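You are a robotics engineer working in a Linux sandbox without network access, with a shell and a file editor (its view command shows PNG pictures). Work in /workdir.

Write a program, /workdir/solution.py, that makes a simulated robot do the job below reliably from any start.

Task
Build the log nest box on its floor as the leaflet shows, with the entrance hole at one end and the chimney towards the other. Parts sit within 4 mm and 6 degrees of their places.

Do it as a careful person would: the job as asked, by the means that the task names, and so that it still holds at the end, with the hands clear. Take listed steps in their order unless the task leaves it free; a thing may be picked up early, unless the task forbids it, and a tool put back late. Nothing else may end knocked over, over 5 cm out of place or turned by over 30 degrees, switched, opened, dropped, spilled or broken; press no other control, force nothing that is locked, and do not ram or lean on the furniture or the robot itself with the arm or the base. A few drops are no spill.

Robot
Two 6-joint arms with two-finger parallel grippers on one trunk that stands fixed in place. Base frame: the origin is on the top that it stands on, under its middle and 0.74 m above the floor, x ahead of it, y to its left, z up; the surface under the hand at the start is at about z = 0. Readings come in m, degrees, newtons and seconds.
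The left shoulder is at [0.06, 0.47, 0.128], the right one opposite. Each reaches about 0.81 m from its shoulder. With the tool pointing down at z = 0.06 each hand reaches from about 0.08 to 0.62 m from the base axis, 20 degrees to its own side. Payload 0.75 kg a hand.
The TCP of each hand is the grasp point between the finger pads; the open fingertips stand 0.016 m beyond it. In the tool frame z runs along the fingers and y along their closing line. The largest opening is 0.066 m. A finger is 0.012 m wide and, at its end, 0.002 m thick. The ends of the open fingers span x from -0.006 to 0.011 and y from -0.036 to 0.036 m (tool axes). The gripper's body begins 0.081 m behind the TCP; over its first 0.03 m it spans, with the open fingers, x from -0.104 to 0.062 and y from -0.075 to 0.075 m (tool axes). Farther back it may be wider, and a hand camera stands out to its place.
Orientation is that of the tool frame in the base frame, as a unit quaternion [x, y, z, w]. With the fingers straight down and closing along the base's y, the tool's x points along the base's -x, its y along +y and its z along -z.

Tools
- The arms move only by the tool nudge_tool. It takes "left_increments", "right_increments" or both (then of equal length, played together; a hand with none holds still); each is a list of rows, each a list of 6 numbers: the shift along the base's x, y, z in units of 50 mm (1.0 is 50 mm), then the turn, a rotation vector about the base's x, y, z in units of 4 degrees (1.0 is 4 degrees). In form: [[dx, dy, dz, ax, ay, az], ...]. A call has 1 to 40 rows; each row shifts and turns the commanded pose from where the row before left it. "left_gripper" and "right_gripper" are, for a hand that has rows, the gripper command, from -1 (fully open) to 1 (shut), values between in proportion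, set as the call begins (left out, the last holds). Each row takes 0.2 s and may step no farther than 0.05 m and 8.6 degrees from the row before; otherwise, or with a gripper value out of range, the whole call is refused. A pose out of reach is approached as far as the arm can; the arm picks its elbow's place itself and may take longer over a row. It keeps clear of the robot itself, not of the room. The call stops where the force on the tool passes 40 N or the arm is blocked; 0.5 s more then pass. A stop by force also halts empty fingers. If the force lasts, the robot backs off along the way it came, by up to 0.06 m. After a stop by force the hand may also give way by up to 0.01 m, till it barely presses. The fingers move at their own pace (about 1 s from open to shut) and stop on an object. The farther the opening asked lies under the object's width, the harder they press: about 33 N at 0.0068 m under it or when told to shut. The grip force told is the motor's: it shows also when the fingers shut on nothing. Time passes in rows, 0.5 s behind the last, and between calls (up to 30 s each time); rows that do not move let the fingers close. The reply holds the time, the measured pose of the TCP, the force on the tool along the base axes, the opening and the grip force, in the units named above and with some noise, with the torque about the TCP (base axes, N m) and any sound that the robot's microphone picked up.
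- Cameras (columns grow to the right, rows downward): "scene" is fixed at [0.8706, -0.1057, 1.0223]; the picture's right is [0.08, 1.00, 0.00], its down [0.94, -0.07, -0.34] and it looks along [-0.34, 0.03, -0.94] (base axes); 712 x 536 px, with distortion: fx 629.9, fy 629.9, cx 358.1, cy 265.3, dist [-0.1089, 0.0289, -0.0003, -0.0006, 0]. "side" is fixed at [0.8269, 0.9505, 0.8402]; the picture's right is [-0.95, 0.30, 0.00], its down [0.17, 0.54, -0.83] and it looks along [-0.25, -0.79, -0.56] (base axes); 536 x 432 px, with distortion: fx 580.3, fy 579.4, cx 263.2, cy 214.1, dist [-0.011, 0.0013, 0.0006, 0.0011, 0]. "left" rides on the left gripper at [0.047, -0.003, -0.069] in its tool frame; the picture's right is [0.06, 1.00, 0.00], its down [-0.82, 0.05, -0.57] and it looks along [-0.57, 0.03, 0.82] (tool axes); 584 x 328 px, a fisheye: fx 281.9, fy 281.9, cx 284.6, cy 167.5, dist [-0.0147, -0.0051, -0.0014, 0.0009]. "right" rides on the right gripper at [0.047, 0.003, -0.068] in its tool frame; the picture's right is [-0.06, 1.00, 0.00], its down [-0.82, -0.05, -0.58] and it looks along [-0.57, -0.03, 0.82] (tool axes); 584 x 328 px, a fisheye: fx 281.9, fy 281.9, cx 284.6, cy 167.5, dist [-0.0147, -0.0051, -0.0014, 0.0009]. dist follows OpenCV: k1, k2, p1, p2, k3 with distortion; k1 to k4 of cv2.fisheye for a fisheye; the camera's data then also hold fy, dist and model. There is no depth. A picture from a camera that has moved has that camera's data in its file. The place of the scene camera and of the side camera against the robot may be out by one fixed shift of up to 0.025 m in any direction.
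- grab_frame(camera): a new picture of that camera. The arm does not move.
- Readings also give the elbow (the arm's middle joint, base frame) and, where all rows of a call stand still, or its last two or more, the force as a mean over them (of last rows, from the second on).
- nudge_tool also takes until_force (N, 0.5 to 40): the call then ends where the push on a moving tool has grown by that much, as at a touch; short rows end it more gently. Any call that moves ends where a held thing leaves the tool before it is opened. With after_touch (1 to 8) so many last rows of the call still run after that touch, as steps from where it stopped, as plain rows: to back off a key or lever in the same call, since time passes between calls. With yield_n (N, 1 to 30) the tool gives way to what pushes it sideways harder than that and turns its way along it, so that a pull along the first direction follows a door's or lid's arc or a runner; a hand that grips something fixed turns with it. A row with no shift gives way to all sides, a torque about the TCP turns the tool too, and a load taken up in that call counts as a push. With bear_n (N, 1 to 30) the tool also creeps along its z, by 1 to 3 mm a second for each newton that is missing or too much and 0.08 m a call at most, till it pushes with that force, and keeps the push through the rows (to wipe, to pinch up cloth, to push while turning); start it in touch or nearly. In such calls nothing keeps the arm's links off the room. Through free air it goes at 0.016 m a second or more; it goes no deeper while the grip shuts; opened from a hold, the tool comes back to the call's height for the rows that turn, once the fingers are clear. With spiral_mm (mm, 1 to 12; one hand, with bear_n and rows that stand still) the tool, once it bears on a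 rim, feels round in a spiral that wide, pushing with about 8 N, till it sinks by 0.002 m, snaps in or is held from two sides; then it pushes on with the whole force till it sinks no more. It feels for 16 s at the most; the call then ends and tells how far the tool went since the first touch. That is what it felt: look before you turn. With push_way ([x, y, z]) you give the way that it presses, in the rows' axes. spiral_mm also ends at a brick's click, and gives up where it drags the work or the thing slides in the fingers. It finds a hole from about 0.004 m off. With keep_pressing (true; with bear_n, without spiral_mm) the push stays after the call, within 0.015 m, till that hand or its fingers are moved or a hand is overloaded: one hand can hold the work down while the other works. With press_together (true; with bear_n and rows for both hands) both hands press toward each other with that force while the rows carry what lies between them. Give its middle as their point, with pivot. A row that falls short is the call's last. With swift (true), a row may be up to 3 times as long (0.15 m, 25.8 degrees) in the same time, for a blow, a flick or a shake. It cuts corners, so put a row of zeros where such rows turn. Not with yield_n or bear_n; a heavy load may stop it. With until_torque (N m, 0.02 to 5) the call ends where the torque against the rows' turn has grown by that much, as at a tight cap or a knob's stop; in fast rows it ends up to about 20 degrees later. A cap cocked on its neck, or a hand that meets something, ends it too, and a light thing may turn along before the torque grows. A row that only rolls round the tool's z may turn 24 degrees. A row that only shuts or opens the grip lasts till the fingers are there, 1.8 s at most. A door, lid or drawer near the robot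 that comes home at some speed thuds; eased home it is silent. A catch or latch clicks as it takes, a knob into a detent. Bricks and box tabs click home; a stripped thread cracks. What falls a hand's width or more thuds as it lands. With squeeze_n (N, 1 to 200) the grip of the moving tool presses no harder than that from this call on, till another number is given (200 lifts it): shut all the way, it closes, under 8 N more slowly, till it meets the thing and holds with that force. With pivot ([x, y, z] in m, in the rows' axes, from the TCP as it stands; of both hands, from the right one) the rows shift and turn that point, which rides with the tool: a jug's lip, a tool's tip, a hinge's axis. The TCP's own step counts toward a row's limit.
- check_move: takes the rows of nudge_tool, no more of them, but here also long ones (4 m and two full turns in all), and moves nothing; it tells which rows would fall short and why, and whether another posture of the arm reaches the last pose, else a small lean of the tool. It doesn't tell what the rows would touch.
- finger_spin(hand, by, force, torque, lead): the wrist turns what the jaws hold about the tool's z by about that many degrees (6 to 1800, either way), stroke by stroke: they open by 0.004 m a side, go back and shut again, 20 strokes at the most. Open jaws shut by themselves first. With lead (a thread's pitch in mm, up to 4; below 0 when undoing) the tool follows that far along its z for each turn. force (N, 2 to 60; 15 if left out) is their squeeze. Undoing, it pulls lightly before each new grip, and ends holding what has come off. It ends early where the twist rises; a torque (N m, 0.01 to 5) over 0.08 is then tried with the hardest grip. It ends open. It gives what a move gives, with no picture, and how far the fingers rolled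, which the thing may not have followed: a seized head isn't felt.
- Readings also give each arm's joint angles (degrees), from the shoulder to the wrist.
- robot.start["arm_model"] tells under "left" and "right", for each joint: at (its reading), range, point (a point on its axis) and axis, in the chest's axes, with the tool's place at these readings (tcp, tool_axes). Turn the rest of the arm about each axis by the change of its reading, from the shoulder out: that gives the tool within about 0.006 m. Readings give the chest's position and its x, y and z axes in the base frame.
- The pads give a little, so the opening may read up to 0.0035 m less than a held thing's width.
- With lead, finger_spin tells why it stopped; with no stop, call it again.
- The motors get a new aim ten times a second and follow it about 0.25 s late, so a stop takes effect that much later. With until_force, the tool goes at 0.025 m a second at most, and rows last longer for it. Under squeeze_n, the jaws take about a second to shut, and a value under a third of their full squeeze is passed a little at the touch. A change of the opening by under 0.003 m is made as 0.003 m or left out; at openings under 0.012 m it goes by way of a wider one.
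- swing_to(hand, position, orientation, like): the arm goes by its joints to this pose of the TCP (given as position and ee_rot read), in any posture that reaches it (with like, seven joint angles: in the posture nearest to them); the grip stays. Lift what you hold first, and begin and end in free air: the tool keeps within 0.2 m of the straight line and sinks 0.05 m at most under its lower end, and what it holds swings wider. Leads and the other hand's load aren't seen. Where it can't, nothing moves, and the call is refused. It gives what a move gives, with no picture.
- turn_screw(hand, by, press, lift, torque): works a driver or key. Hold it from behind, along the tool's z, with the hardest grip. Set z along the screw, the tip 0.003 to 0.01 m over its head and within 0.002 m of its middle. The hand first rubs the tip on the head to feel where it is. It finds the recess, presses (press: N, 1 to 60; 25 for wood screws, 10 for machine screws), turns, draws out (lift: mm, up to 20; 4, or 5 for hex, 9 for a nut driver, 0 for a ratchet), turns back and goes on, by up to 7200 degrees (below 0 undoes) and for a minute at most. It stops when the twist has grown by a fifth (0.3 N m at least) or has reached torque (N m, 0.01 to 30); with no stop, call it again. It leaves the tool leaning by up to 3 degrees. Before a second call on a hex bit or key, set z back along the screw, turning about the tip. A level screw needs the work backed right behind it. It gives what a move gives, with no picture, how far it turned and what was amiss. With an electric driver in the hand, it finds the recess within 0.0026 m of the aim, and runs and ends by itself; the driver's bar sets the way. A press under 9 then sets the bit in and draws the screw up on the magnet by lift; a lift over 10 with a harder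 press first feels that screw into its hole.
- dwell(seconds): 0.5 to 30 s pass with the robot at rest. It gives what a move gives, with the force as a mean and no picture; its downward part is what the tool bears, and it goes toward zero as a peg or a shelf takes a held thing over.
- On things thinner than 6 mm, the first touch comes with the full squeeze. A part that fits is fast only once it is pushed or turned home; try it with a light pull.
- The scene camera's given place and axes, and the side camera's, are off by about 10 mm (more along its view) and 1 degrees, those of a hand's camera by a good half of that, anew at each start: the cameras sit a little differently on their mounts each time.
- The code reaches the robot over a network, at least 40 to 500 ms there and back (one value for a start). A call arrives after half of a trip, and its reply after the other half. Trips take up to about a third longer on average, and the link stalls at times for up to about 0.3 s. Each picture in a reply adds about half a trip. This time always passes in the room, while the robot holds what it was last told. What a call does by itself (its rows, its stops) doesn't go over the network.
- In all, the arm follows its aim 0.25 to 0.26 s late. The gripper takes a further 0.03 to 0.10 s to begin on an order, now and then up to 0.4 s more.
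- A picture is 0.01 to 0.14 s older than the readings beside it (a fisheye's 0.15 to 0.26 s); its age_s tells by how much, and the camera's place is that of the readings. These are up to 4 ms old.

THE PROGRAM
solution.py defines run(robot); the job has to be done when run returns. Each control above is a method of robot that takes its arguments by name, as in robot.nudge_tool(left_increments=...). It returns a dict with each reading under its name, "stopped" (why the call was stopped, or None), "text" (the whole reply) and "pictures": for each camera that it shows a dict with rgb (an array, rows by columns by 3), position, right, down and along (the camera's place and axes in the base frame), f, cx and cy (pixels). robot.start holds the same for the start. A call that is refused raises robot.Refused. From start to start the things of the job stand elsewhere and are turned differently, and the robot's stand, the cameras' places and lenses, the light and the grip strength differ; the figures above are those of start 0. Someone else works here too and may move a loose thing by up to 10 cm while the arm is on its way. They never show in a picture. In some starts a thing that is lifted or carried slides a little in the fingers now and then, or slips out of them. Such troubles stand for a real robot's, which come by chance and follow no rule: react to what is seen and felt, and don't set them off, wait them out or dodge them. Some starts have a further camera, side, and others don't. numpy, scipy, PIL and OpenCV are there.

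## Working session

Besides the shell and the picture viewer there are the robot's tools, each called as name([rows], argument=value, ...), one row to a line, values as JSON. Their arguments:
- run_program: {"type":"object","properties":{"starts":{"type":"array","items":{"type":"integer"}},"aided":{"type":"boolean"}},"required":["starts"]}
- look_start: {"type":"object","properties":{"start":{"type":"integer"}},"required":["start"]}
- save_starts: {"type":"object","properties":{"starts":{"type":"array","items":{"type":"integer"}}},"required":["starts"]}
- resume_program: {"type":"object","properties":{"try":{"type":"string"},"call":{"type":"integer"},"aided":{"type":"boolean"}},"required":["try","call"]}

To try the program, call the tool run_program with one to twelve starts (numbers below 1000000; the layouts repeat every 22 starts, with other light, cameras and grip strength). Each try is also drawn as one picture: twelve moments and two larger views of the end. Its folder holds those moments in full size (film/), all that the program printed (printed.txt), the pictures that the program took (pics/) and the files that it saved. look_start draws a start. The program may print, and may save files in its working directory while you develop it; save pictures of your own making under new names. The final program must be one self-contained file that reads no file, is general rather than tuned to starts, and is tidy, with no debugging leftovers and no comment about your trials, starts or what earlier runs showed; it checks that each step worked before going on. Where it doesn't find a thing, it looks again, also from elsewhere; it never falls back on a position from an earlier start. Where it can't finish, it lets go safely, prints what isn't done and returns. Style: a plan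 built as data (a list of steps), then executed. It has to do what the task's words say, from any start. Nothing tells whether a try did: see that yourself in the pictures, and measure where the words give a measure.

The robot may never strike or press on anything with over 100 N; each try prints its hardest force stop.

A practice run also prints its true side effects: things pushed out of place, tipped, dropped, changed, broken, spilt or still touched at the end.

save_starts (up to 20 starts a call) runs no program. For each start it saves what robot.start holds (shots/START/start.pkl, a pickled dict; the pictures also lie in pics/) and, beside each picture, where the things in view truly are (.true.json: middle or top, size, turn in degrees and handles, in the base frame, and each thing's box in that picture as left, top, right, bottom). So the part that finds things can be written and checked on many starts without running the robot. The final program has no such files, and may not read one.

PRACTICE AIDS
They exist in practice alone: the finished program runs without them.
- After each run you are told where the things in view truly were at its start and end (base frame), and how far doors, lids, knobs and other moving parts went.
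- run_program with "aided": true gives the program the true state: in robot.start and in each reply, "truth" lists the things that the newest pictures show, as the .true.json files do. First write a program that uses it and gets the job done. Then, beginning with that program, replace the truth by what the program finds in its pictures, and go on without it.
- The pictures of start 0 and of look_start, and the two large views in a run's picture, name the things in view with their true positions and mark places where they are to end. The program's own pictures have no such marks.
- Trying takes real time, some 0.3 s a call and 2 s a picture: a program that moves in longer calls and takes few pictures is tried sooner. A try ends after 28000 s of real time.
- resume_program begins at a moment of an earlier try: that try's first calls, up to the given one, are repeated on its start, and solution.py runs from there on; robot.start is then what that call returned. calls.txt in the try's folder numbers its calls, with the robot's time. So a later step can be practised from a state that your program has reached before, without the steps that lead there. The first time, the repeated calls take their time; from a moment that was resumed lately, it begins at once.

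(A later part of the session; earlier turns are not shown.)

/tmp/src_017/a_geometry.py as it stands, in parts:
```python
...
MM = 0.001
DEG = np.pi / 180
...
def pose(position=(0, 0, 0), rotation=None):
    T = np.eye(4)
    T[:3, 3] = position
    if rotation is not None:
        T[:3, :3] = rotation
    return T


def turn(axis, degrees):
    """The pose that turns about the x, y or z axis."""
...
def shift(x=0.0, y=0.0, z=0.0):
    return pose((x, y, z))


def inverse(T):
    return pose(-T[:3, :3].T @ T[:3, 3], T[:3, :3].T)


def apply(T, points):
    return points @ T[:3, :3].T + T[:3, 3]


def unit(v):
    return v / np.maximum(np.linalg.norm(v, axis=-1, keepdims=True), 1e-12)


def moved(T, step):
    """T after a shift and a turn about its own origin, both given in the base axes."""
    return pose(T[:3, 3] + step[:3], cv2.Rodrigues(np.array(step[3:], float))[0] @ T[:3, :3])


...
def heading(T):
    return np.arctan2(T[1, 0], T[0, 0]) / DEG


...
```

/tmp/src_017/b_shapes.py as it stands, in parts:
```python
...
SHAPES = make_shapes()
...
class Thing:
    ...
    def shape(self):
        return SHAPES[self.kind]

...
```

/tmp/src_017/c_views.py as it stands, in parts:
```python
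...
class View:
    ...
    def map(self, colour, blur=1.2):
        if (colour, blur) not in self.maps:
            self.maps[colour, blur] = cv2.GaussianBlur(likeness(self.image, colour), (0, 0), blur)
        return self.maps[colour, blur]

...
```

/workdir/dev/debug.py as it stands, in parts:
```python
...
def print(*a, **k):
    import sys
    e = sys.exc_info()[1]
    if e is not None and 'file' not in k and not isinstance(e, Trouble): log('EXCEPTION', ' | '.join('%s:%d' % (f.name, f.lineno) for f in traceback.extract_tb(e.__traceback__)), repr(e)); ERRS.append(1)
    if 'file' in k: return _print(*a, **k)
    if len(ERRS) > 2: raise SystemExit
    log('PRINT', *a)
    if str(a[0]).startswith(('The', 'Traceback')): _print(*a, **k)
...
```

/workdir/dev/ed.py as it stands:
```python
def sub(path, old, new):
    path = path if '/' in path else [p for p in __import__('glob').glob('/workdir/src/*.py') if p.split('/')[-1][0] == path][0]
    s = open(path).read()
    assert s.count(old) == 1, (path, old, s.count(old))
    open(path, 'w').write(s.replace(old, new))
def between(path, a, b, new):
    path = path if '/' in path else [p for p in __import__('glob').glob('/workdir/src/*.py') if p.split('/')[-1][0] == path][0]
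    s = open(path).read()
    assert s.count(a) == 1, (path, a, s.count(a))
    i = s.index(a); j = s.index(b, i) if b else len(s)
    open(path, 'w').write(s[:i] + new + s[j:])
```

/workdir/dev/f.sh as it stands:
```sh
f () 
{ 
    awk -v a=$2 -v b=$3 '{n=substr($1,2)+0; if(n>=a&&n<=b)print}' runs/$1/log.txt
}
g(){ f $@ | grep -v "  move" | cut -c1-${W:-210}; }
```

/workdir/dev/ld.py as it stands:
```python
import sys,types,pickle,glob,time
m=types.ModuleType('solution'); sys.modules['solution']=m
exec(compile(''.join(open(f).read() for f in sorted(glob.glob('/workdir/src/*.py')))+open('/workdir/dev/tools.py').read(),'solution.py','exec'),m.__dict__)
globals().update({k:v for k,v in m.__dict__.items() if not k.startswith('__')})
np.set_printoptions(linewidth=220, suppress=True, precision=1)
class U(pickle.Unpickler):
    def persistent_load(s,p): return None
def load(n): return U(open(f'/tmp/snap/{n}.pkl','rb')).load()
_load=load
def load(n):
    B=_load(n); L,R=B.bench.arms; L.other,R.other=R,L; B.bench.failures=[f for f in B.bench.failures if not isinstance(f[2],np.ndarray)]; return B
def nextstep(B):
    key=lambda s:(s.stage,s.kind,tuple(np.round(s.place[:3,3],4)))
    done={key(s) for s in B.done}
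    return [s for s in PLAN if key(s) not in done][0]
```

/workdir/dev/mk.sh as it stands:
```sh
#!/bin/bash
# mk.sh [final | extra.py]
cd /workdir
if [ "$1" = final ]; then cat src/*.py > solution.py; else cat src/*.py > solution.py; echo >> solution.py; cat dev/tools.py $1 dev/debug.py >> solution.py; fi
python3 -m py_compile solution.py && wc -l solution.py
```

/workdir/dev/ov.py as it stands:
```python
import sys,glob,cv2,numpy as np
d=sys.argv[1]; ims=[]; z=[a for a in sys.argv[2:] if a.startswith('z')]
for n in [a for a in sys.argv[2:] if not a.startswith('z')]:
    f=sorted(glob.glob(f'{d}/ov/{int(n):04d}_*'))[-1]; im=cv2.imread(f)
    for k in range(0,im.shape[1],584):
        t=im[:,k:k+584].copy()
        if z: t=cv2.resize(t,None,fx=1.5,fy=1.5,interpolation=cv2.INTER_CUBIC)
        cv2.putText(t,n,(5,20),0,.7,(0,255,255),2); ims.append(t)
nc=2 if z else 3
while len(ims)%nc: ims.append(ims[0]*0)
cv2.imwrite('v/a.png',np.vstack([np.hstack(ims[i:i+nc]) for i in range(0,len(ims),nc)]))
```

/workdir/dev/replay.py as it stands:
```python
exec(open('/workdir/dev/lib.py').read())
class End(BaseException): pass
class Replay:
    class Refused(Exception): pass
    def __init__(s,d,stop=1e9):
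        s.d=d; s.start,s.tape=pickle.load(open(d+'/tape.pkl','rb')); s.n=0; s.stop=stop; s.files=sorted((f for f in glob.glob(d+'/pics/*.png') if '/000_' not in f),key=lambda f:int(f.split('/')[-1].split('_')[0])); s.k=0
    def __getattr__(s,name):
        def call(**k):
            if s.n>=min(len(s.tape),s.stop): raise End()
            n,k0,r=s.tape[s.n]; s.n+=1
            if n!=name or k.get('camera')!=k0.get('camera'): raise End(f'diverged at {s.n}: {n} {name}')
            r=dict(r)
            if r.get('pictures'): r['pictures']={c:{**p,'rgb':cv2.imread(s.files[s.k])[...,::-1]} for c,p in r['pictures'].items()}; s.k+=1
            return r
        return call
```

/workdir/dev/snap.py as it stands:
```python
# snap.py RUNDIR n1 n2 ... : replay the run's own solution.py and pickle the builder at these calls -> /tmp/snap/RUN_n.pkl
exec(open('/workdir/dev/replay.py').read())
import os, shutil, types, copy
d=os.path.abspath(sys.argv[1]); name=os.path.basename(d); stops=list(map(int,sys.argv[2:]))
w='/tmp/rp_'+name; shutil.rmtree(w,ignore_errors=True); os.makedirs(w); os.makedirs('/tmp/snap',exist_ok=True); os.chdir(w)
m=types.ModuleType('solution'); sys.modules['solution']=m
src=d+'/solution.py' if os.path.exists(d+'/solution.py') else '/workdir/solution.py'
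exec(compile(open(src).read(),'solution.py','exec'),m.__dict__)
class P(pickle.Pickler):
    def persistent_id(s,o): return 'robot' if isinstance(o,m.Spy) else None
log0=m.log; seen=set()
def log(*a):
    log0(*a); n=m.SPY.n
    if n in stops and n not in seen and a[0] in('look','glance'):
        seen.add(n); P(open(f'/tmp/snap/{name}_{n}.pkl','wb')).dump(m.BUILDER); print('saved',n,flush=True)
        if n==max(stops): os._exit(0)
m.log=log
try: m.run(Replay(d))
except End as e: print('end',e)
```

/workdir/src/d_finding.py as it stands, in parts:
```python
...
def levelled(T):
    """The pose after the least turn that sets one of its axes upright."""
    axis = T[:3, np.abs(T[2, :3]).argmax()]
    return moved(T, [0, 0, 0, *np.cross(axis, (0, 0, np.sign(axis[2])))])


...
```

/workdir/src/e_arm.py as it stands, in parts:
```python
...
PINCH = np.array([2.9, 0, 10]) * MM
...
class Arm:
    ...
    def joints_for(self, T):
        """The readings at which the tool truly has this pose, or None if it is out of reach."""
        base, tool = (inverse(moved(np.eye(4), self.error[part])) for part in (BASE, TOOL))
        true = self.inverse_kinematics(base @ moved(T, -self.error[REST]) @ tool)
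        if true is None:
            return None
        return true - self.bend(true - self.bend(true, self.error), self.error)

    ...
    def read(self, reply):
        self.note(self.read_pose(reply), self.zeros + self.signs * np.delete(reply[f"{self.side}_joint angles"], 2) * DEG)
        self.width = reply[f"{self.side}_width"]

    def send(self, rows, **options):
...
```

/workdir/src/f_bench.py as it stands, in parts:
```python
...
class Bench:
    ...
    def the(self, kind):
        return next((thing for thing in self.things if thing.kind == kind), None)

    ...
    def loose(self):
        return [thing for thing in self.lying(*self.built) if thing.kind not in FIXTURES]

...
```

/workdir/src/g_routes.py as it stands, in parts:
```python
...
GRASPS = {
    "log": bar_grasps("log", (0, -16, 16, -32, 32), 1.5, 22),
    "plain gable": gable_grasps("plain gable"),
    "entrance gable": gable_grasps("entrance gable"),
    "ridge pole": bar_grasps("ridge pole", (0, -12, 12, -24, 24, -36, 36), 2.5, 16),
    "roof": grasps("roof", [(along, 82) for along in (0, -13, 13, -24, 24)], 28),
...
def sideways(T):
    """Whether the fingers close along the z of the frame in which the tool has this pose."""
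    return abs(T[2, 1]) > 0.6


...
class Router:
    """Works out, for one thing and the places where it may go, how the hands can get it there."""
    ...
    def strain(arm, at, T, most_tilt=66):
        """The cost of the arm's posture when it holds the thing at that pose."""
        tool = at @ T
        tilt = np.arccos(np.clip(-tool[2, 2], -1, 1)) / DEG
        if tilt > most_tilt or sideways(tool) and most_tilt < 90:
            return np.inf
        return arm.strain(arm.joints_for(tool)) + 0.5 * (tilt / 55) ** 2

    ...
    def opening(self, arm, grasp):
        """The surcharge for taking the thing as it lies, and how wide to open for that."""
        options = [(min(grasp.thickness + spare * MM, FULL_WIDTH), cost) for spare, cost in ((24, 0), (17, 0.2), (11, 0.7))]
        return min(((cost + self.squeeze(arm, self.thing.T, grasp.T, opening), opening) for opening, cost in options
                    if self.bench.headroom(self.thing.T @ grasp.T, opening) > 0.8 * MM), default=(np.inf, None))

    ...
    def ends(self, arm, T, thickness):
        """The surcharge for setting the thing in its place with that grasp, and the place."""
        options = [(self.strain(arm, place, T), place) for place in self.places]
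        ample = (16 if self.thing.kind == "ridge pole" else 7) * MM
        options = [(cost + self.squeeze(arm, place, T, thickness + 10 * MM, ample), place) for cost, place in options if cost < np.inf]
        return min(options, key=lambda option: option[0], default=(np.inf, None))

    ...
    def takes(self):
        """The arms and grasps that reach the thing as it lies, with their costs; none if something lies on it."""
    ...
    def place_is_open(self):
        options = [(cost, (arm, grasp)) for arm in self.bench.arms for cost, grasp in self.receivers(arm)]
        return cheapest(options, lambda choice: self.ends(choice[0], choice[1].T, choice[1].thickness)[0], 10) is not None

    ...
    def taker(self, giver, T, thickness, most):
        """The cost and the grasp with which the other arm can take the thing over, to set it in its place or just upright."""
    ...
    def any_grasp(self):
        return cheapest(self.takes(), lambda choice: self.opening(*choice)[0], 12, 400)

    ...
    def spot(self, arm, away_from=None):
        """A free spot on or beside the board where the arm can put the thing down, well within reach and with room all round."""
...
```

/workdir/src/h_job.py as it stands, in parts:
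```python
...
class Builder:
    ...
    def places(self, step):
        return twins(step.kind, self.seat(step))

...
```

```bash
cd /workdir; export OMP_NUM_THREADS=1; python3 - <<'E'
exec(open('dev/ed.py').read())
sub('d','''    return moved(T, [0, 0, 0, *np.cross(axis, (0, 0, np.sign(axis[2])))])''','''    hinge = np.cross(axis, (0, 0, np.sign(axis[2])))
    return moved(T, [0, 0, 0, *unit(hinge) * np.arcsin(np.linalg.norm(hinge))])''')
E
cat > /tmp/t7.py <<'E'
exec(open('/workdir/dev/ld.py').read())
B=load('017_start6_128'); b=B.bench; L,R=b.arms
step=nextstep(B); print(step.stage, step.place[:3,3])
for k in range(4):
    router=Router(b,R.load,B.places(step))
    c,g=router.taker(R,inverse(R.grip),R.thickness,12); print(c,apply(g.T,PINCH)*1e3,g.T[:3,2], router.ends(R,inverse(R.grip),R.thickness)[0])
    b.failures.append((R.load,L,g))
st,tape=pickle.load(open('runs/017_start6/tape.pkl','rb'))
class Rb:
    def nudge_tool(s,**k): return tape[128][2]
L.robot=Rb(); print(R.aim/DEG,R.q/DEG)
try: L.send([np.zeros(6)])
except Trouble as e: print(e)
print(R.aim/DEG,R.q/DEG, levelled(turn('x',43))[:3,:3], levelled(np.eye(4))[:3,:3])
print(Router(b,R.load).spot(R))
E
python3 /tmp/t7.py | cut -c1-200; dev/mk.sh
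```

```text
3 [ 0.  -0.1  0. ]
0.962057267890823 [16.   0.   1.5] [-0.6  0.  -0.8] inf
2.0031918506487205 [32.   0.   1.5] [-0.6  0.  -0.8] inf
2.462057436693585 [16.   0.   1.5] [-0.6  0.  -0.8] inf
2.987715947706539 [16.   0.   1.5] [-0.9  0.  -0.5] inf
[ 73.9  36.   52.4 -34.7  66.8  14.5] [ 73.4  38.   52.8 -34.2  66.7  13.9]
the left arm was stopped: stopped in row 34 (left hand): the force on the tool passed its limit at 41 N (the readings are from after the stop) (hand on the other arm); the commanded pose is now the me
[ 70.   37.9  55.4 -34.1  69.1  14.4] [ 69.5  39.9  55.9 -33.6  69.1  13.8] [[ 1.  0.  0.]
 [ 0.  1. -0.]
 [ 0.  0.  1.]] [[1. 0. 0.]
 [0. 1. 0.]
 [0. 0. 1.]]
[[ 0.9  0.5 -0.   0.5]
 [-0.5  0.9  0.  -0.6]
 [ 0.   0.   1.   0. ]
 [ 0.   0.   0.   1. ]]
2339 solution.py
```

run_program(starts=[6,14,15,20,42,500001,500002,18], aided=true)

```text
start 6: the program ran to its end; ended at 1013 s after 689 calls; force stops 0; side effects: none; picture: runs/018_start6/film.png
truly, at the start (base frame, m): nest box floor middle [0.435, -0.077, 0.027], turned 91.0 degrees; notched log middle [0.57, -0.22, 0.024], turned -179.0 degrees; notched log middle [0.571, -0.273, 0.024], turned -179.0 degrees; notched log middle [0.571, -0.326, 0.024], turned -179.0 degrees; notched log middle [0.593, -0.379, 0.024], turned -167.0 degrees; notched log middle [0.573, -0.432, 0.024], turned -179.0 degrees; notched log middle [0.565, -0.476, 0.024], turned -179.0 degrees; notched log middle [0.454, -0.302, 0.024], turned 91.0 degrees; notched log middle [0.402, -0.303, 0.024], turned 91.0 degrees; notched log middle [0.635, -0.074, 0.024], turned 91.0 degrees; notched log middle [0.58, -0.075, 0.024], turned 91.0 degrees; notched log middle [0.632,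 0.126, 0.024], turned 91.0 degrees; notched log middle [0.423, 0.059, 0.024], turned -179.0 degrees; entrance gable middle [0.577, 0.125, 0.05], turned 91.0 degrees; plain gable middle [0.331, -0.352, 0.05], turned -88.0 degrees; ridge pole middle [0.422, 0.114, 0.02], turned 91.0 degrees
truly, at the end (base frame, m): nest box floor middle [0.435, -0.077, 0.027], turned 91.0 degrees; notched log middle [0.437, -0.133, 0.054], turned -179.0 degrees; notched log middle [0.437, -0.132, 0.078], turned -179.0 degrees; notched log middle [0.436, -0.02, 0.078], turned -179.0 degrees; notched log middle [0.381, -0.077, 0.09], turned -89.0 degrees; notched log middle [0.437, -0.132, 0.101], turned -179.0 degrees; notched log middle [0.436, -0.02, 0.101], turned -179.0 degrees; notched log middle [0.493, -0.076, 0.066], turned -89.0 degrees; notched log middle [0.381, -0.078, 0.066], turned 91.0 degrees; notched log middle [0.435, -0.021, 0.054], turned -179.0 degrees; notched log middle [0.38, -0.078, 0.042], turned 91.0 degrees; notched log middle [0.493, -0.075, 0.09], turned 91.0 degrees; notched log middle [0.492, -0.076, 0.042], turned 91.0 degrees; entrance gable middle [0.493, -0.075, 0.14], turned 91.0 degrees; plain gable middle [0.381, -0.077, 0.14], turned -89.0 degrees; ridge pole middle [0.437, -0.077, 0.169], turned -89.0 degrees
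The nest box is built. No part is seen more than 1.7 mm beside its place.

start 14: the program ran to its end; ended at 1119 s after 660 calls; force stops 0; side effects: none; picture: runs/018_start14/film.png
truly, at the start (base frame, m): nest box floor middle [0.439, -0.072, 0.027], turned 91.0 degrees; notched log middle [0.574, -0.215, 0.024], turned -179.0 degrees; notched log middle [0.575, -0.268, 0.024], turned -179.0 degrees; notched log middle [0.576, -0.321, 0.024], turned -179.0 degrees; notched log middle [0.577, -0.374, 0.024], turned -179.0 degrees; notched log middle [0.577, -0.427, 0.024], turned -179.0 degrees; notched log middle [0.578, -0.48, 0.024], turned -179.0 degrees; notched log middle [0.458, -0.297, 0.024], turned 91.0 degrees; notched log middle [0.406, -0.298, 0.024], turned 91.0 degrees; notched log middle [0.639, -0.069, 0.024], turned 91.0 degrees; notched log middle [0.584, -0.07, 0.024], turned 91.0 degrees; notched log middle [0.636, 0.131, 0.024], turned 91.0 degrees; notched log middle [0.427, 0.065, 0.024], turned -179.0 degrees; entrance gable middle [0.615, 0.324, 0.05], turned -110.0 degrees; plain gable middle [0.353, -0.299, 0.05], turned 91.0 degrees; ridge pole middle [0.426, 0.12, 0.02], turned 91.0 degrees
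truly, at the end (base frame, m): nest box floor middle [0.44, -0.072, 0.027], turned 91.0 degrees; notched log middle [0.442, -0.128, 0.054], turned -179.0 degrees; notched log middle [0.442, -0.128, 0.078], turned -179.0 degrees; notched log middle [0.497, -0.072, 0.09], turned -89.0 degrees; notched log middle [0.385, -0.074, 0.09], turned -89.0 degrees; notched log middle [0.442, -0.129, 0.101], turned -179.0 degrees; notched log middle [0.44, -0.017, 0.101], turned -179.0 degrees; notched log middle [0.497, -0.071, 0.066], turned -89.0 degrees; notched log middle [0.385, -0.074, 0.066], turned 91.0 degrees; notched log middle [0.439, -0.016, 0.054], turned -179.0 degrees; notched log middle [0.384, -0.074, 0.042], turned 91.0 degrees; notched log middle [0.44, -0.016, 0.078], turned -179.0 degrees; notched log middle [0.496, -0.072, 0.042], turned 91.0 degrees; entrance gable middle [0.497, -0.073, 0.14], turned -89.0 degrees; plain gable middle [0.385, -0.073, 0.14], turned 91.0 degrees; ridge pole middle [0.441, -0.073, 0.169], turned -90.0 degrees
The nest box is built. No part is seen more than 2.2 mm beside its place.

start 15: the program ran to its end; ended at 606 s after 404 calls; force stops 0; side effects: none; picture: runs/018_start15/film.png
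truly, at the start (base frame, m): nest box floor middle [0.44, -0.07, 0.027], turned 90.0 degrees; notched log middle [0.572, -0.215, 0.024], turned 180.0 degrees; notched log middle [0.572, -0.268, 0.024], turned 180.0 degrees; notched log middle [0.572, -0.321, 0.024], turned 180.0 degrees; notched log middle [0.572, -0.374, 0.024], turned 180.0 degrees; notched log middle [0.572, -0.427, 0.024], turned 180.0 degrees; notched log middle [0.572, -0.48, 0.024], turned 180.0 degrees; notched log middle [0.455, -0.295, 0.024], turned 90.0 degrees; notched log middle [0.398, -0.274, 0.024], turned -86.0 degrees; notched log middle [0.64, -0.07, 0.024], turned 90.0 degrees; notched log middle [0.585, -0.07, 0.024], turned 90.0 degrees; notched log middle [0.662, 0.127, 0.024], turned 77.0 degrees; notched log middle [0.43, 0.067, 0.024], turned 180.0 degrees; entrance gable middle [0.585, 0.13, 0.05], turned 90.0 degrees; plain gable middle [0.35, -0.295, 0.05], turned 90.0 degrees; ridge pole middle [0.43, 0.122, 0.02], turned 90.0 degrees
truly, at the end (base frame, m): nest box floor middle [0.44, -0.07, 0.027], turned 90.0 degrees; notched log middle [0.44, -0.125, 0.054], turned -180.0 degrees; notched log middle [0.441, -0.126, 0.078], turned -180.0 degrees; notched log middle [0.441, -0.013, 0.078], turned -180.0 degrees; notched log middle [0.497, -0.069, 0.09], turned -90.0 degrees; notched log middle [0.385, -0.069, 0.09], turned -90.0 degrees; notched log middle [0.442, -0.126, 0.102], turned -180.0 degrees; notched log middle [0.385, -0.07, 0.066], turned 90.0 degrees; notched log middle [0.497, -0.07, 0.066], turned 90.0 degrees; notched log middle [0.44, -0.014, 0.054], turned -180.0 degrees; notched log middle [0.384, -0.07, 0.042], turned 90.0 degrees;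 notched log middle [0.662, 0.127, 0.024], turned 77.0 degrees; notched log middle [0.496, -0.069, 0.042], turned 90.0 degrees; entrance gable middle [0.585, 0.13, 0.05], turned 90.0 degrees; plain gable middle [0.35, -0.295, 0.05], turned 90.0 degrees; ridge pole middle [0.43, 0.122, 0.02], turned 90.0 degrees

start 20: the program ran to its end; ended at 1120 s after 710 calls; force stops 0; side effects: none; picture: runs/018_start20/film.png
truly, at the start (base frame, m): nest box floor middle [0.44, -0.07, 0.027], turned 90.0 degrees; notched log middle [0.572, -0.215, 0.024], turned -180.0 degrees; notched log middle [0.572, -0.268, 0.024], turned -180.0 degrees; notched log middle [0.572, -0.321, 0.024], turned -180.0 degrees; notched log middle [0.572, -0.374, 0.024], turned -180.0 degrees; notched log middle [0.589, -0.418, 0.024], turned 7.0 degrees; notched log middle [0.572, -0.48, 0.024], turned -180.0 degrees; notched log middle [0.455, -0.295, 0.024], turned 90.0 degrees; notched log middle [0.403, -0.295, 0.024], turned 90.0 degrees; notched log middle [0.64, -0.07, 0.024], turned 90.0 degrees; notched log middle [0.595, -0.098, 0.024], turned -87.0 degrees; notched log middle [0.64, 0.13, 0.024], turned 90.0 degrees; notched log middle [0.43, 0.067, 0.024], turned -180.0 degrees; entrance gable middle [0.555, 0.131, 0.05], turned -93.0 degrees; plain gable middle [0.259, -0.362, 0.011], turned -109.0 degrees; ridge pole middle [0.43, 0.122, 0.02], turned 90.0 degrees
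truly, at the end (base frame, m): nest box floor middle [0.44, -0.07, 0.027], turned 90.0 degrees; notched log middle [0.441, -0.126, 0.054], turned -180.0 degrees; notched log middle [0.441, -0.126, 0.078], turned -180.0 degrees; notched log middle [0.441, -0.014, 0.078], turned -180.0 degrees; notched log middle [0.385, -0.071, 0.09], turned -90.0 degrees; notched log middle [0.442, -0.126, 0.101], turned 0.0 degrees; notched log middle [0.441, -0.014, 0.101], turned -180.0 degrees; notched log middle [0.497, -0.07, 0.066], turned -90.0 degrees; notched log middle [0.385, -0.07, 0.066], turned 90.0 degrees; notched log middle [0.441, -0.014, 0.054], turned -180.0 degrees; notched log middle [0.385, -0.07, 0.042], turned -90.0 degrees; notched log middle [0.497, -0.07, 0.09], turned 90.0 degrees; notched log middle [0.497, -0.07, 0.042], turned -90.0 degrees; entrance gable middle [0.498, -0.07, 0.14], turned -90.0 degrees; plain gable middle [0.386, -0.071, 0.14], turned 90.0 degrees; ridge pole middle [0.442, -0.071, 0.169], turned -90.0 degrees
The nest box is built. No part is seen more than 2.6 mm beside its place.

start 42: the program ran to its end; ended at 1024 s after 692 calls; force stops 0; side effects: none; picture: runs/018_start42/film.png
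truly, at the start (base frame, m): nest box floor middle [0.44, -0.07, 0.027], turned 90.0 degrees; notched log middle [0.572, -0.215, 0.024], turned -180.0 degrees; notched log middle [0.572, -0.268, 0.024], turned -180.0 degrees; notched log middle [0.572, -0.321, 0.024], turned -180.0 degrees; notched log middle [0.572, -0.374, 0.024], turned -180.0 degrees; notched log middle [0.589, -0.418, 0.024], turned 7.0 degrees; notched log middle [0.572, -0.48, 0.024], turned -180.0 degrees; notched log middle [0.455, -0.295, 0.024], turned 90.0 degrees; notched log middle [0.403, -0.295, 0.024], turned 90.0 degrees; notched log middle [0.64, -0.07, 0.024], turned 90.0 degrees; notched log middle [0.595, -0.098, 0.024], turned -87.0 degrees; notched log middle [0.64, 0.13, 0.024], turned 90.0 degrees; notched log middle [0.43, 0.067, 0.024], turned -180.0 degrees; entrance gable middle [0.555, 0.131, 0.05], turned -93.0 degrees; plain gable middle [0.259, -0.362, 0.011], turned -109.0 degrees; ridge pole middle [0.43, 0.122, 0.02], turned 90.0 degrees
truly, at the end (base frame, m): nest box floor middle [0.44, -0.069, 0.027], turned 90.0 degrees; notched log middle [0.44, -0.125, 0.054], turned 180.0 degrees; notched log middle [0.441, -0.125, 0.078], turned 180.0 degrees; notched log middle [0.441, -0.014, 0.078], turned 180.0 degrees; notched log middle [0.385, -0.07, 0.09], turned -90.0 degrees; notched log middle [0.441, -0.126, 0.101], turned 0.0 degrees; notched log middle [0.441, -0.014, 0.101], turned -180.0 degrees; notched log middle [0.497, -0.07, 0.066], turned -90.0 degrees; notched log middle [0.385, -0.069, 0.066], turned 90.0 degrees; notched log middle [0.441, -0.013, 0.054], turned 0.0 degrees; notched log middle [0.385, -0.069, 0.042], turned -90.0 degrees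; notched log middle [0.497, -0.07, 0.09], turned 90.0 degrees; notched log middle [0.497, -0.07, 0.042], turned -90.0 degrees; entrance gable middle [0.497, -0.07, 0.14], turned -90.0 degrees; plain gable middle [0.385, -0.07, 0.14], turned 90.0 degrees; ridge pole middle [0.441, -0.07, 0.169], turned -90.0 degrees
The nest box is built. No part is seen more than 1.5 mm beside its place.

start 500001: the program ran to its end; ended at 1265 s after 771 calls; force stops 0; side effects: none; picture: runs/018_start500001/film.png
truly, at the start (base frame, m): nest box floor middle [0.44, -0.07, 0.027], turned 90.0 degrees; notched log middle [0.572, -0.215, 0.024], turned 180.0 degrees; notched log middle [0.572, -0.268, 0.024], turned 180.0 degrees; notched log middle [0.572, -0.321, 0.024], turned 180.0 degrees; notched log middle [0.572, -0.374, 0.024], turned 180.0 degrees; notched log middle [0.572, -0.427, 0.024], turned 180.0 degrees; notched log middle [0.572, -0.48, 0.024], turned 180.0 degrees; notched log middle [0.455, -0.295, 0.024], turned 90.0 degrees; notched log middle [0.403, -0.295, 0.024], turned 90.0 degrees; notched log middle [0.659, -0.099, 0.024], turned 87.0 degrees; notched log middle [0.585, -0.07, 0.024], turned 90.0 degrees; notched log middle [0.64, 0.13, 0.024], turned 90.0 degrees; notched log middle [0.43, 0.067, 0.024], turned 180.0 degrees; entrance gable middle [0.585, 0.13, 0.05], turned 90.0 degrees; plain gable middle [0.35, -0.295, 0.05], turned 90.0 degrees; ridge pole middle [0.43, 0.122, 0.02], turned 90.0 degrees
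truly, at the end (base frame, m): nest box floor middle [0.44, -0.07, 0.027], turned 90.0 degrees; notched log middle [0.441, -0.126, 0.054], turned 180.0 degrees; notched log middle [0.441, -0.126, 0.078], turned -180.0 degrees; notched log middle [0.441, -0.014, 0.078], turned -180.0 degrees; notched log middle [0.497, -0.07, 0.09], turned -90.0 degrees; notched log middle [0.385, -0.07, 0.09], turned -90.0 degrees; notched log middle [0.441, -0.126, 0.101], turned 180.0 degrees; notched log middle [0.497, -0.07, 0.066], turned -90.0 degrees; notched log middle [0.385, -0.07, 0.066], turned 90.0 degrees; notched log middle [0.441, -0.014, 0.054], turned 0.0 degrees; notched log middle [0.497, -0.07, 0.042], turned 90.0 degrees; notched log middle [0.441, -0.014, 0.102], turned 180.0 degrees; notched log middle [0.385, -0.07, 0.042], turned 90.0 degrees; entrance gable middle [0.497, -0.07, 0.14], turned 90.0 degrees; plain gable middle [0.385, -0.07, 0.14], turned 90.0 degrees; ridge pole middle [0.405, -0.128, 0.128], turned 179.0 degrees

start 500002: the program ran to its end; ended at 2751 s after 1260 calls; force stops 0; side effects: nest roof on the floor; picture: runs/018_start500002/film.png
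truly, at the start (base frame, m): nest box floor middle [0.44, -0.07, 0.027], turned 90.0 degrees; notched log middle [0.572, -0.215, 0.024], turned -180.0 degrees; notched log middle [0.572, -0.268, 0.024], turned -180.0 degrees; notched log middle [0.572, -0.321, 0.024], turned -180.0 degrees; notched log middle [0.572, -0.374, 0.024], turned -180.0 degrees; notched log middle [0.558, -0.411, 0.024], turned -1.0 degrees; notched log middle [0.607, -0.455, 0.024], turned 178.0 degrees; notched log middle [0.462, -0.276, 0.024], turned 90.0 degrees; notched log middle [0.403, -0.295, 0.024], turned 90.0 degrees; notched log middle [0.64, -0.07, 0.024], turned 90.0 degrees; notched log middle [0.585, -0.07, 0.024], turned 90.0 degrees; notched log middle [0.64, 0.13, 0.024], turned 90.0 degrees; notched log middle [0.43, 0.067, 0.024], turned -180.0 degrees; entrance gable middle [0.585, 0.13, 0.05], turned 90.0 degrees; plain gable middle [0.35, -0.295, 0.05], turned 90.0 degrees; ridge pole middle [0.43, 0.122, 0.02], turned 90.0 degrees
truly, at the end (base frame, m): nest box floor middle [0.44, -0.07, 0.027], turned 90.0 degrees; notched log middle [0.441, -0.126, 0.054], turned -180.0 degrees; notched log middle [0.385, -0.07, 0.066], turned -90.0 degrees; notched log middle [0.441, -0.126, 0.078], turned -180.0 degrees; notched log middle [0.497, -0.07, 0.09], turned 90.0 degrees; notched log middle [0.385, -0.07, 0.09], turned 90.0 degrees; notched log middle [0.441, -0.126, 0.101], turned 180.0 degrees; notched log middle [0.497, -0.069, 0.066], turned -90.0 degrees; notched log middle [0.441, -0.013, 0.078], turned -180.0 degrees; notched log middle [0.441, -0.014, 0.054], turned -180.0 degrees; notched log middle [0.385, -0.07, 0.042], turned 90.0 degrees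; notched log middle [0.441, -0.014, 0.101], turned 180.0 degrees; notched log middle [0.496, -0.07, 0.042], turned 90.0 degrees; entrance gable middle [0.496, -0.069, 0.14], turned 90.0 degrees; plain gable middle [0.384, -0.07, 0.14], turned 90.0 degrees; ridge pole middle [0.439, -0.07, 0.169], turned 90.0 degrees

start 18: the program ran to its end; ended at 1151 s after 665 calls; force stops 0; side effects: none; picture: runs/018_start18/film.png
truly, at the start (base frame, m): nest box floor middle [0.44, -0.07, 0.027], turned 90.0 degrees; notched log middle [0.572, -0.215, 0.024], turned -180.0 degrees; notched log middle [0.572, -0.268, 0.024], turned -180.0 degrees; notched log middle [0.572, -0.321, 0.024], turned -180.0 degrees; notched log middle [0.572, -0.374, 0.024], turned -180.0 degrees; notched log middle [0.572, -0.427, 0.024], turned -180.0 degrees; notched log middle [0.572, -0.48, 0.024], turned -180.0 degrees; notched log middle [0.455, -0.295, 0.024], turned 90.0 degrees; notched log middle [0.403, -0.295, 0.024], turned 90.0 degrees; notched log middle [0.653, -0.093, 0.024], turned -84.0 degrees; notched log middle [0.585, -0.07, 0.024], turned 90.0 degrees; notched log middle [0.64, 0.13, 0.024], turned 90.0 degrees; notched log middle [0.43, 0.067, 0.024], turned -180.0 degrees; entrance gable middle [0.585, 0.13, 0.05], turned 90.0 degrees; plain gable middle [0.35, -0.295, 0.05], turned 90.0 degrees; ridge pole middle [0.43, 0.122, 0.02], turned 90.0 degrees
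truly, at the end (base frame, m): nest box floor middle [0.441, -0.069, 0.027], turned 90.0 degrees; notched log middle [0.441, -0.125, 0.054], turned 180.0 degrees; notched log middle [0.442, -0.125, 0.078], turned 180.0 degrees; notched log middle [0.442, -0.013, 0.078], turned 180.0 degrees; notched log middle [0.498, -0.069, 0.09], turned -90.0 degrees; notched log middle [0.386, -0.07, 0.09], turned -90.0 degrees; notched log middle [0.442, -0.126, 0.101], turned -180.0 degrees; notched log middle [0.497, -0.07, 0.066], turned -90.0 degrees; notched log middle [0.386, -0.069, 0.066], turned 90.0 degrees; notched log middle [0.441, -0.013, 0.054], turned 180.0 degrees; notched log middle [0.385, -0.069, 0.042], turned 90.0 degrees; notched log middle [0.441, -0.014, 0.101], turned -180.0 degrees; notched log middle [0.497, -0.069, 0.042], turned 90.0 degrees; entrance gable middle [0.497, -0.069, 0.14], turned 90.0 degrees; plain gable middle [0.385, -0.07, 0.14], turned 90.0 degrees; ridge pole middle [0.442, -0.07, 0.169], turned -90.0 degrees
The nest box is built. No part is seen more than 1.9 mm beside its place.
```

```bash
cd /workdir; for s in 6 14 15 20 42 18 500001 500002; do echo == $s; grep "PRINT\|HOOK\|EXCEPTION" runs/018_start$s/log.txt | cut -c1-130 | uniq -c -f2 | head -14; done; . dev/f.sh; n=$(grep -m1 "no log can" runs/018_start15/log.txt | sed 's/\[\([0-9]*\) .*/\1/'); W=200 f 018_start15 $((n-2)) $((n+3))
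```

```text
== 6
      1 [688 1013s] PRINT The nest box is built. No part is seen more than 1.7 mm beside its place.
== 14
      1 [659 1119s] PRINT The nest box is built. No part is seen more than 2.2 mm beside its place.
== 15
     12 [389 579s] PRINT Stage 7: no log can be brought to its place.
      1 [403 594s] PRINT Not done: the log of stage 7.
      1 [403 594s] PRINT Not done: the entrance gable of stage 8.
      1 [403 594s] PRINT Not done: the plain gable of stage 8.
      1 [403 594s] PRINT Not done: the ridge pole of stage 9.
      1 [403 594s] PRINT Not done: the roof of stage 10.
      1 [403 594s] PRINT Not done: the chimney of stage 11.
== 20
      1 [709 1119s] PRINT The nest box is built. No part is seen more than 2.6 mm beside its place.
== 42
      1 [691 1024s] PRINT The nest box is built. No part is seen more than 1.5 mm beside its place.
== 18
      1 [130 257s] PRINT Stage 3: the log is not where it was.
      1 [664 1150s] PRINT The nest box is built. No part is seen more than 1.9 mm beside its place.
== 500001
      1 [28 101s] PRINT Stage 2: the log is not where it was.
      1 [127 242s] HOOK DROP log [609.9 -35.2  91.9]
      1 [129 244s] PRINT Stage 3: hook drop.
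      1 [323 496s] HOOK DROP log [ 578.5 -203.2  110.9]
      1 [325 498s] PRINT Stage 6: hook drop.
      2 [415 618s] PRINT Stage 7: the right arm was stopped: stopped in row 7 (right hand): the held thing left the tool; the commanded po
      1 [691 1040s] HOOK DROP ridge pole [446.4 -78.6 266.4]
      1 [693 1042s] PRINT Stage 9: hook drop.
     10 [760 1207s] PRINT Stage 9: no ridge pole can be brought to its place.
      1 [770 1220s] PRINT Not done: the ridge pole of stage 9.
      1 [770 1220s] PRINT Not done: the roof of stage 10.
      1 [770 1220s] PRINT Not done: the chimney of stage 11.
== 500002
      1 [200 370s] PRINT Stage 4: the right arm was stopped: stopped in row 6 (right hand): the held thing left the tool; the commanded po
      1 [248 458s] PRINT Stage 4: the log is not where it was.
      1 [438 762s] HOOK DROP log [ 440.3 -139.4  170.8]
      1 [440 764s] PRINT Stage 6: hook drop.
      1 [686 1154s] HOOK DROP ridge pole [444.8 102.9 137.6]
      1 [688 1156s] PRINT Stage 9: hook drop.
      1 [721 1232s] HOOK DROP ridge pole [344.9 -73.2 280.1]
      1 [723 1234s] PRINT Stage 9: hook drop.
      1 [820 1428s] HOOK DROP roof [393.1 -97.4 350.3]
      1 [822 1431s] PRINT Stage 10: hook drop.
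      1 [1259 2750s] PRINT Not done: the roof of stage 10.
      1 [1259 2750s] PRINT Not done: the chimney of stage 11.
[387 579s] look  +S r 321/343 d[-0.1  0.2 -0.4 -0.  -0.   0. ] l 364/415 d[ 0.1 -0.2  0.1 -0.   0.  -0. ] floor 46/52 1.3s
[387 579s] === END True cpu 9
[388 579s]    truth log [-2. 56. 90.] 0 est err [ 0.9 -0.1 -0.1 -0.2 -0.3 -0.1]
[389 579s] glance scene
[389 579s] === STEP 7 log [  0. -56.  90.]
[389 579s] TROUBLE no log can be brought to its place
[389 579s] PRINT Stage 7: no log can be brought to its place.
[389 579s] > recover
[390 584s]   opening r 41.9 -> 42.0
[390 584s] > park left 
[391 589s]   move l 1 [ 73.8 -42.9  13.5  71.1  34.7  81.9] err [-0.25  0.   -0.09  0.19 -0.05 -0.32]
[391 589s] > park right 
[392 594s]   move r 1 [-80.5 -43.4  35.5  -3.7   3.  -40.2] err [ 0.39  0.14 -1.13 -0.06  0.3   0.32]
```

```bash
cd /workdir; export OMP_NUM_THREADS=1; . dev/f.sh; W=200 f 018_start500001 691 761 | grep -v "  move\|evidence" | cut -c1-190 | head -70; (timeout 1500 python3 dev/snap.py runs/018_start500001 760 > /tmp/s2.txt 2>&1 &) ; timeout 560 python3 dev/snap.py runs/018_start15 389
```

```text
[691 1040s] HOOK DROP ridge pole [446.4 -78.6 266.4]
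[692 1041s]   opening r 28.0 -> 27.8
[693 1042s]   opening r 0.0 -> 0.0
[693 1042s] TROUBLE hook drop
[693 1042s] PRINT Stage 9: hook drop.
[693 1042s] > recover
[693 1042s] > lose ridge pole
[694 1044s]   opening r 25.0 -> 25.0
[694 1044s] > park left 
[695 1048s] > park right 
[697 1055s] glance scene RELOCATED floor [456.3 -60.6  12. ] RELOCATED log [400.6 -61.   41.9] RELOCATED log [ 456.9 -117.4   53.8] RELOCATED log [457.1  -5.7 101.2] RELOCATED log [512.1 -60
[697 1055s] > peer 
[700 1063s] look  +S r 350/385 d[ 0.2 -2.9 -0.3 -0.2 -0.2  0.4] floor 9/10 MOVED floor [ 0.  -5.  -0.   0.   0.   0.2] MOVED log [ 0.  -5.3  0.  -0.  -0.   0.2] MOVED log [ 0.1 -4.9  0.  -0.
[700 1063s] examine ridge pole False [0. 0. 0. 0. 0. 0.] at [ 421.8 -125.2  127.7] zz [ 7.  -0.   7.1]
[700 1063s] > lose ridge pole
[700 1063s] > hunt
[700 1063s] > park left
[700 1063s] > park right
[702 1069s] glance scene NEW ridge pole [ 420.9 -123.4  126.9]
[702 1069s] > peer 
[705 1076s] look  +S r 360/389 d[ 0.2 -1.8 -0.2 -0.1 -0.1  0.2] floor 10/11 0.9s
[705 1076s] examine ridge pole False [0. 0. 0. 0. 0. 0.] at [ 421.7 -124.   128.1] zz [ 7.  -0.1  7.1]
[705 1076s] > lose ridge pole
[706 1076s] glance side MISSING ridge pole
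[706 1076s] > peer  
[708 1083s] look  r 273/314 d[ 0.1 -0.5  0.4 -0.1 -0.1 -0. ] floor 19/20 POOR log 4/19 w0.31 0.3s
[708 1083s] > peer 
[711 1088s] look  +S r 368/395 d[-0.  -0.5 -0.2 -0.  -0.   0. ] floor 10/11 0.8s
[711 1088s] examine ridge pole False [0. 0. 0. 0. 0. 0.] at [ 421.8 -123.8  130. ] zz [-7.1  0.   7.1]
[711 1088s] > lose ridge pole
[711 1088s] > peer  
[713 1096s] look  l 315/317 d[ 0.2 -1.3  0.1 -0.1  0.1  0.1] floor 1/1 MOVED board [ 0.6 -3.9 -0.  -0.   0.  -0.1] 0.2s
[713 1096s] > peer  
[715 1100s] look  r 102/103 d[ 0.1  0.3  1.3  0.2 -0.  -0. ] floor 0/0 0.1s
[715 1100s] > peer  
[717 1103s] look  l 94/104 d[-0.3  0.1 -0.1  0.1 -0.  -0. ] floor 0/0 0.1s
[717 1103s] > peer  
[719 1107s] look  r 35/35 d[ 0.1  0.1  0.   0.  -0.  -0.1] floor 0/0 0.1s
[719 1107s] > peer  
[721 1114s] look  r 173/177 d[-0.  -0.2  0.1 -0.   0.  -0. ] floor 10/11 0.3s
[721 1114s] > peer  
[723 1118s] look  l 131/140 d[ 0.4 -0.   0.2 -0.  -0.  -0. ] floor 0/0 0.1s
[723 1118s] > peer  
[725 1122s] look  r 128/132 d[ 0.1 -0.1 -0.1 -0.1 -0.1 -0. ] floor 1/5 0.1s
[725 1122s] > peer  
[728 1135s] look  l 115/119 d[ 0.  -0.3 -0.1 -0.  -0.1 -0.1] floor 0/0 0.1s
[728 1135s] > peer  
[730 1138s] look  r 50/50 d[ 0.   0.1  0.1  0.  -0.  -0. ] floor 0/0 0.1s
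[730 1138s] > peer  
[733 1146s] look  +S r 379/432 d[ 0.   0.3 -0.8 -0.3 -0.1  0.1] floor 67/73 0.8s
[733 1146s] > peer 
[736 1151s] look  +S r 357/385 d[-0.2 -0.5  0.3  0.1  0.   0. ] floor 11/11 MOVED ridge pole [-2.7  0.9 -2.5  5.   4.3  6. ] 0.8s
[736 1151s] examine ridge pole False [0. 0. 0. 0. 0. 0.] at [ 421.2 -121.3  122.9] zz [ 6.8 -0.4  7.4]
[736 1151s] > lose ridge pole
[736 1151s] > peer  
[738 1156s] look  l 242/277 d[ 0.3 -0.8  0.   0.   0.   0.2] floor 4/5 0.1s
[738 1156s] > peer  
[740 1160s] look  r 29/29 d[ 0. -0.  0.  0. -0. -0.] floor 0/0 0.1s
[740 1160s] > peer  
[742 1167s] look  l 61/81 d[-0.4  0.1  0.1  0.1  0.2 -0.1] floor 0/0 0.1s
[742 1167s] > peer  
[744 1171s] look  r 0/0 d[0. 0. 0. 0. 0. 0.] floor 0/0 0.0s
[744 1171s] > peer 
[746 1176s] look  r 58/90 d[-0.1  0.4 -0.1  0.1  0.   0.1] floor 0/0 POOR ridge pole 5/36 w0.18 0.1s
[747 1176s] glance scene RELOCATED ridge pole [ 419.  -122.7  123.3]
[747 1176s] examine ridge pole False [0. 0. 0. 0. 0. 0.] at [ 419.  -122.7  123.3] zz [ 6.9 -0.4  7.3]
[747 1176s] > lose ridge pole
[747 1176s] === STEP 9 ridge pole [  0.    0.  157.5]
[747 1176s] > hunt
[747 1176s] > park left
saved 389
```

```bash
cd /workdir; export OMP_NUM_THREADS=1; cat > /tmp/t8.py <<'E'
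exec(open('/workdir/dev/ld.py').read())
B=load('018_start15_389'); b=B.bench
step=nextstep(B); th=[t for t in b.loose() if t.kind=='log'][0]; pl=B.places(step)
for t in b.loose()+[b.the('board')]: print(t.kind,np.round(t.T[:3,3]*1e3),round(heading(t.T)),np.round(t.T[2,:3],2))
np.set_printoptions(precision=2)
r=Router(b,th,pl); print('open',r.place_is_open(),'takes',len(r.takes()),'any',r.any_grasp())
for c,(a,g) in sorted(r.takes(),key=lambda k:k[0])[:30]:
    T=th.T@g.T
    print(a.side,round(c,1),apply(g.T,PINCH)*1e3,'l%d c%d'%(round(np.arctan2(g.T[0,2],-g.T[2,2])/DEG),round(np.arcsin(g.T[1,2])/DEG)),a.joints_for(T)[2]/DEG,r.opening(a,g))
for o in b.loose():
    if o is not th: print(o.kind, Router(b,th,pl,o).any_grasp() is not None, Router(b,o).any_grasp() is not None, len(Router(b,o).takes()))
E
python3 /tmp/t8.py; python3 dev/ov.py runs/018_start500001 700 736 z
```

```text
roof [418. 276.  12.] -179 [0. 0. 1.]
log [652. 146.  24.] 78 [-0.  0.  1.]
ridge pole [421. 136.  20.] -179 [0. 0. 1.]
chimney [579. 352.  30.] -74 [0. 0. 1.]
entrance gable [576. 148.  12.] -89 [-0. -0.  1.]
plain gable [ 350. -282.   12.] -89 [ 0. -0.  1.]
board [495. -53.   0.] -179 [0. 0. 1.]
open True takes 0 any None
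roof False True 98
ridge pole False True 695
chimney False True 34
entrance gable False True 201
plain gable False True 599
```

```bash
cd /workdir; export OMP_NUM_THREADS=1; cat > /tmp/t9.py <<'E'
exec(open('/workdir/dev/ld.py').read())
B=load('018_start15_389'); b=B.bench; board=b.the('board'); print([a.lengths for a in b.arms], b.arms[0].low/DEG)
def skewed(kind,up,th,skew,crosses,alongs):
    out=[]
    for along,s,about,lean,cross in itertools.product(alongs,(-skew,skew),(0,180),(-50,-40,40,50),crosses):
        out.append(shift(along*MM,0,max(up,abs(cross)/6)*MM)@turn('z',about+s)@turn('x',cross)@turn('y',180-lean)@pose(-PINCH))
    return out
for kind,up,z in (('log',1.5,.0235),('plain gable',53,.012),('ridge pole',2.5,.02),('roof',82,.012),('chimney',0,.0303)):
    base=[g.T for g in GRASPS[kind] if not sideways(g.T)]
    sets={'now':base}
    if kind not in('chimney',): sets['skew25']=base+skewed(kind,up,22,25,(0,),(0,)); sets['skew25c']=base+skewed(kind,up,22,25,(0,-12,12),(0,)); sets['skew35']=base+skewed(kind,up,22,35,(0,),(0,))
    for name,Ts in sets.items():
        Ts=np.array(Ts); bad=[]; n=0
        for x,y,yaw in itertools.product((-.16,-.14,-.12,-.09,-.05),np.arange(-.42,.43,.06),range(0,180,15)):
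            T=board.T@shift(x,y,z)@turn('z',yaw)
            if (np.abs(apply(inverse(board.T)@T,SHAPES[kind].corners)[:,:2])>board.shape.high[:2]+.02).any(): continue
            n+=1; ok=False
            for a in b.arms:
                W=T@Ts; span=np.linalg.norm(W[:,:3,3]-a.lengths[2]*W[:,:3,2]-a.shoulder,axis=1)
                for k in np.argsort(span)[:40]:
                    if Router.strain(a,T,Ts[k])<6: ok=True;break
                if ok: break
            if not ok: bad.append((round(T[0,3],2),round(T[1,3],2),round(heading(T))%180))
        print(kind,name,len(bad),'of',n,[tuple(map(float,x)) for x in bad[:7]],flush=True)
E
timeout 570 python3 /tmp/t9.py
```

```text
[array([0.3, 0.3, 0.2]), array([0.3, 0.3, 0.2])] [-172.  -25.   17. -172.   12. -172.]
log now 2 of 467 [(0.65, 0.01, 91.0), (0.63, -0.05, 106.0)]
log skew25 2 of 467 [(0.65, 0.01, 91.0), (0.63, -0.05, 106.0)]
log skew25c 1 of 467 [(0.65, 0.01, 91.0)]
log skew35 1 of 467 [(0.65, 0.01, 91.0)]
plain gable now 1 of 467 [(0.65, 0.01, 91.0)]
plain gable skew25 1 of 467 [(0.65, 0.01, 91.0)]
plain gable skew25c 1 of 467 [(0.65, 0.01, 91.0)]
plain gable skew35 1 of 467 [(0.65, 0.01, 91.0)]
ridge pole now 3 of 493 [(0.65, 0.01, 91.0), (0.63, 0.13, 61.0), (0.63, -0.05, 106.0)]
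ridge pole skew25 3 of 493 [(0.65, 0.01, 91.0), (0.63, 0.13, 61.0), (0.63, -0.05, 106.0)]
ridge pole skew25c 2 of 493 [(0.65, 0.01, 91.0), (0.63, 0.13, 61.0)]
ridge pole skew35 2 of 493 [(0.65, 0.01, 91.0), (0.63, 0.13, 61.0)]
roof now 0 of 162 []
roof skew25 0 of 162 []
roof skew25c 0 of 162 []
roof skew35 0 of 162 []
chimney now 16 of 900 [(0.65, 0.07, 1.0), (0.65, 0.07, 16.0), (0.65, 0.07, 91.0), (0.65, 0.07, 106.0), (0.65, 0.01, 1.0), (0.65, 0.01, 76.0), (0.65, 0.01, 91.0)]
```

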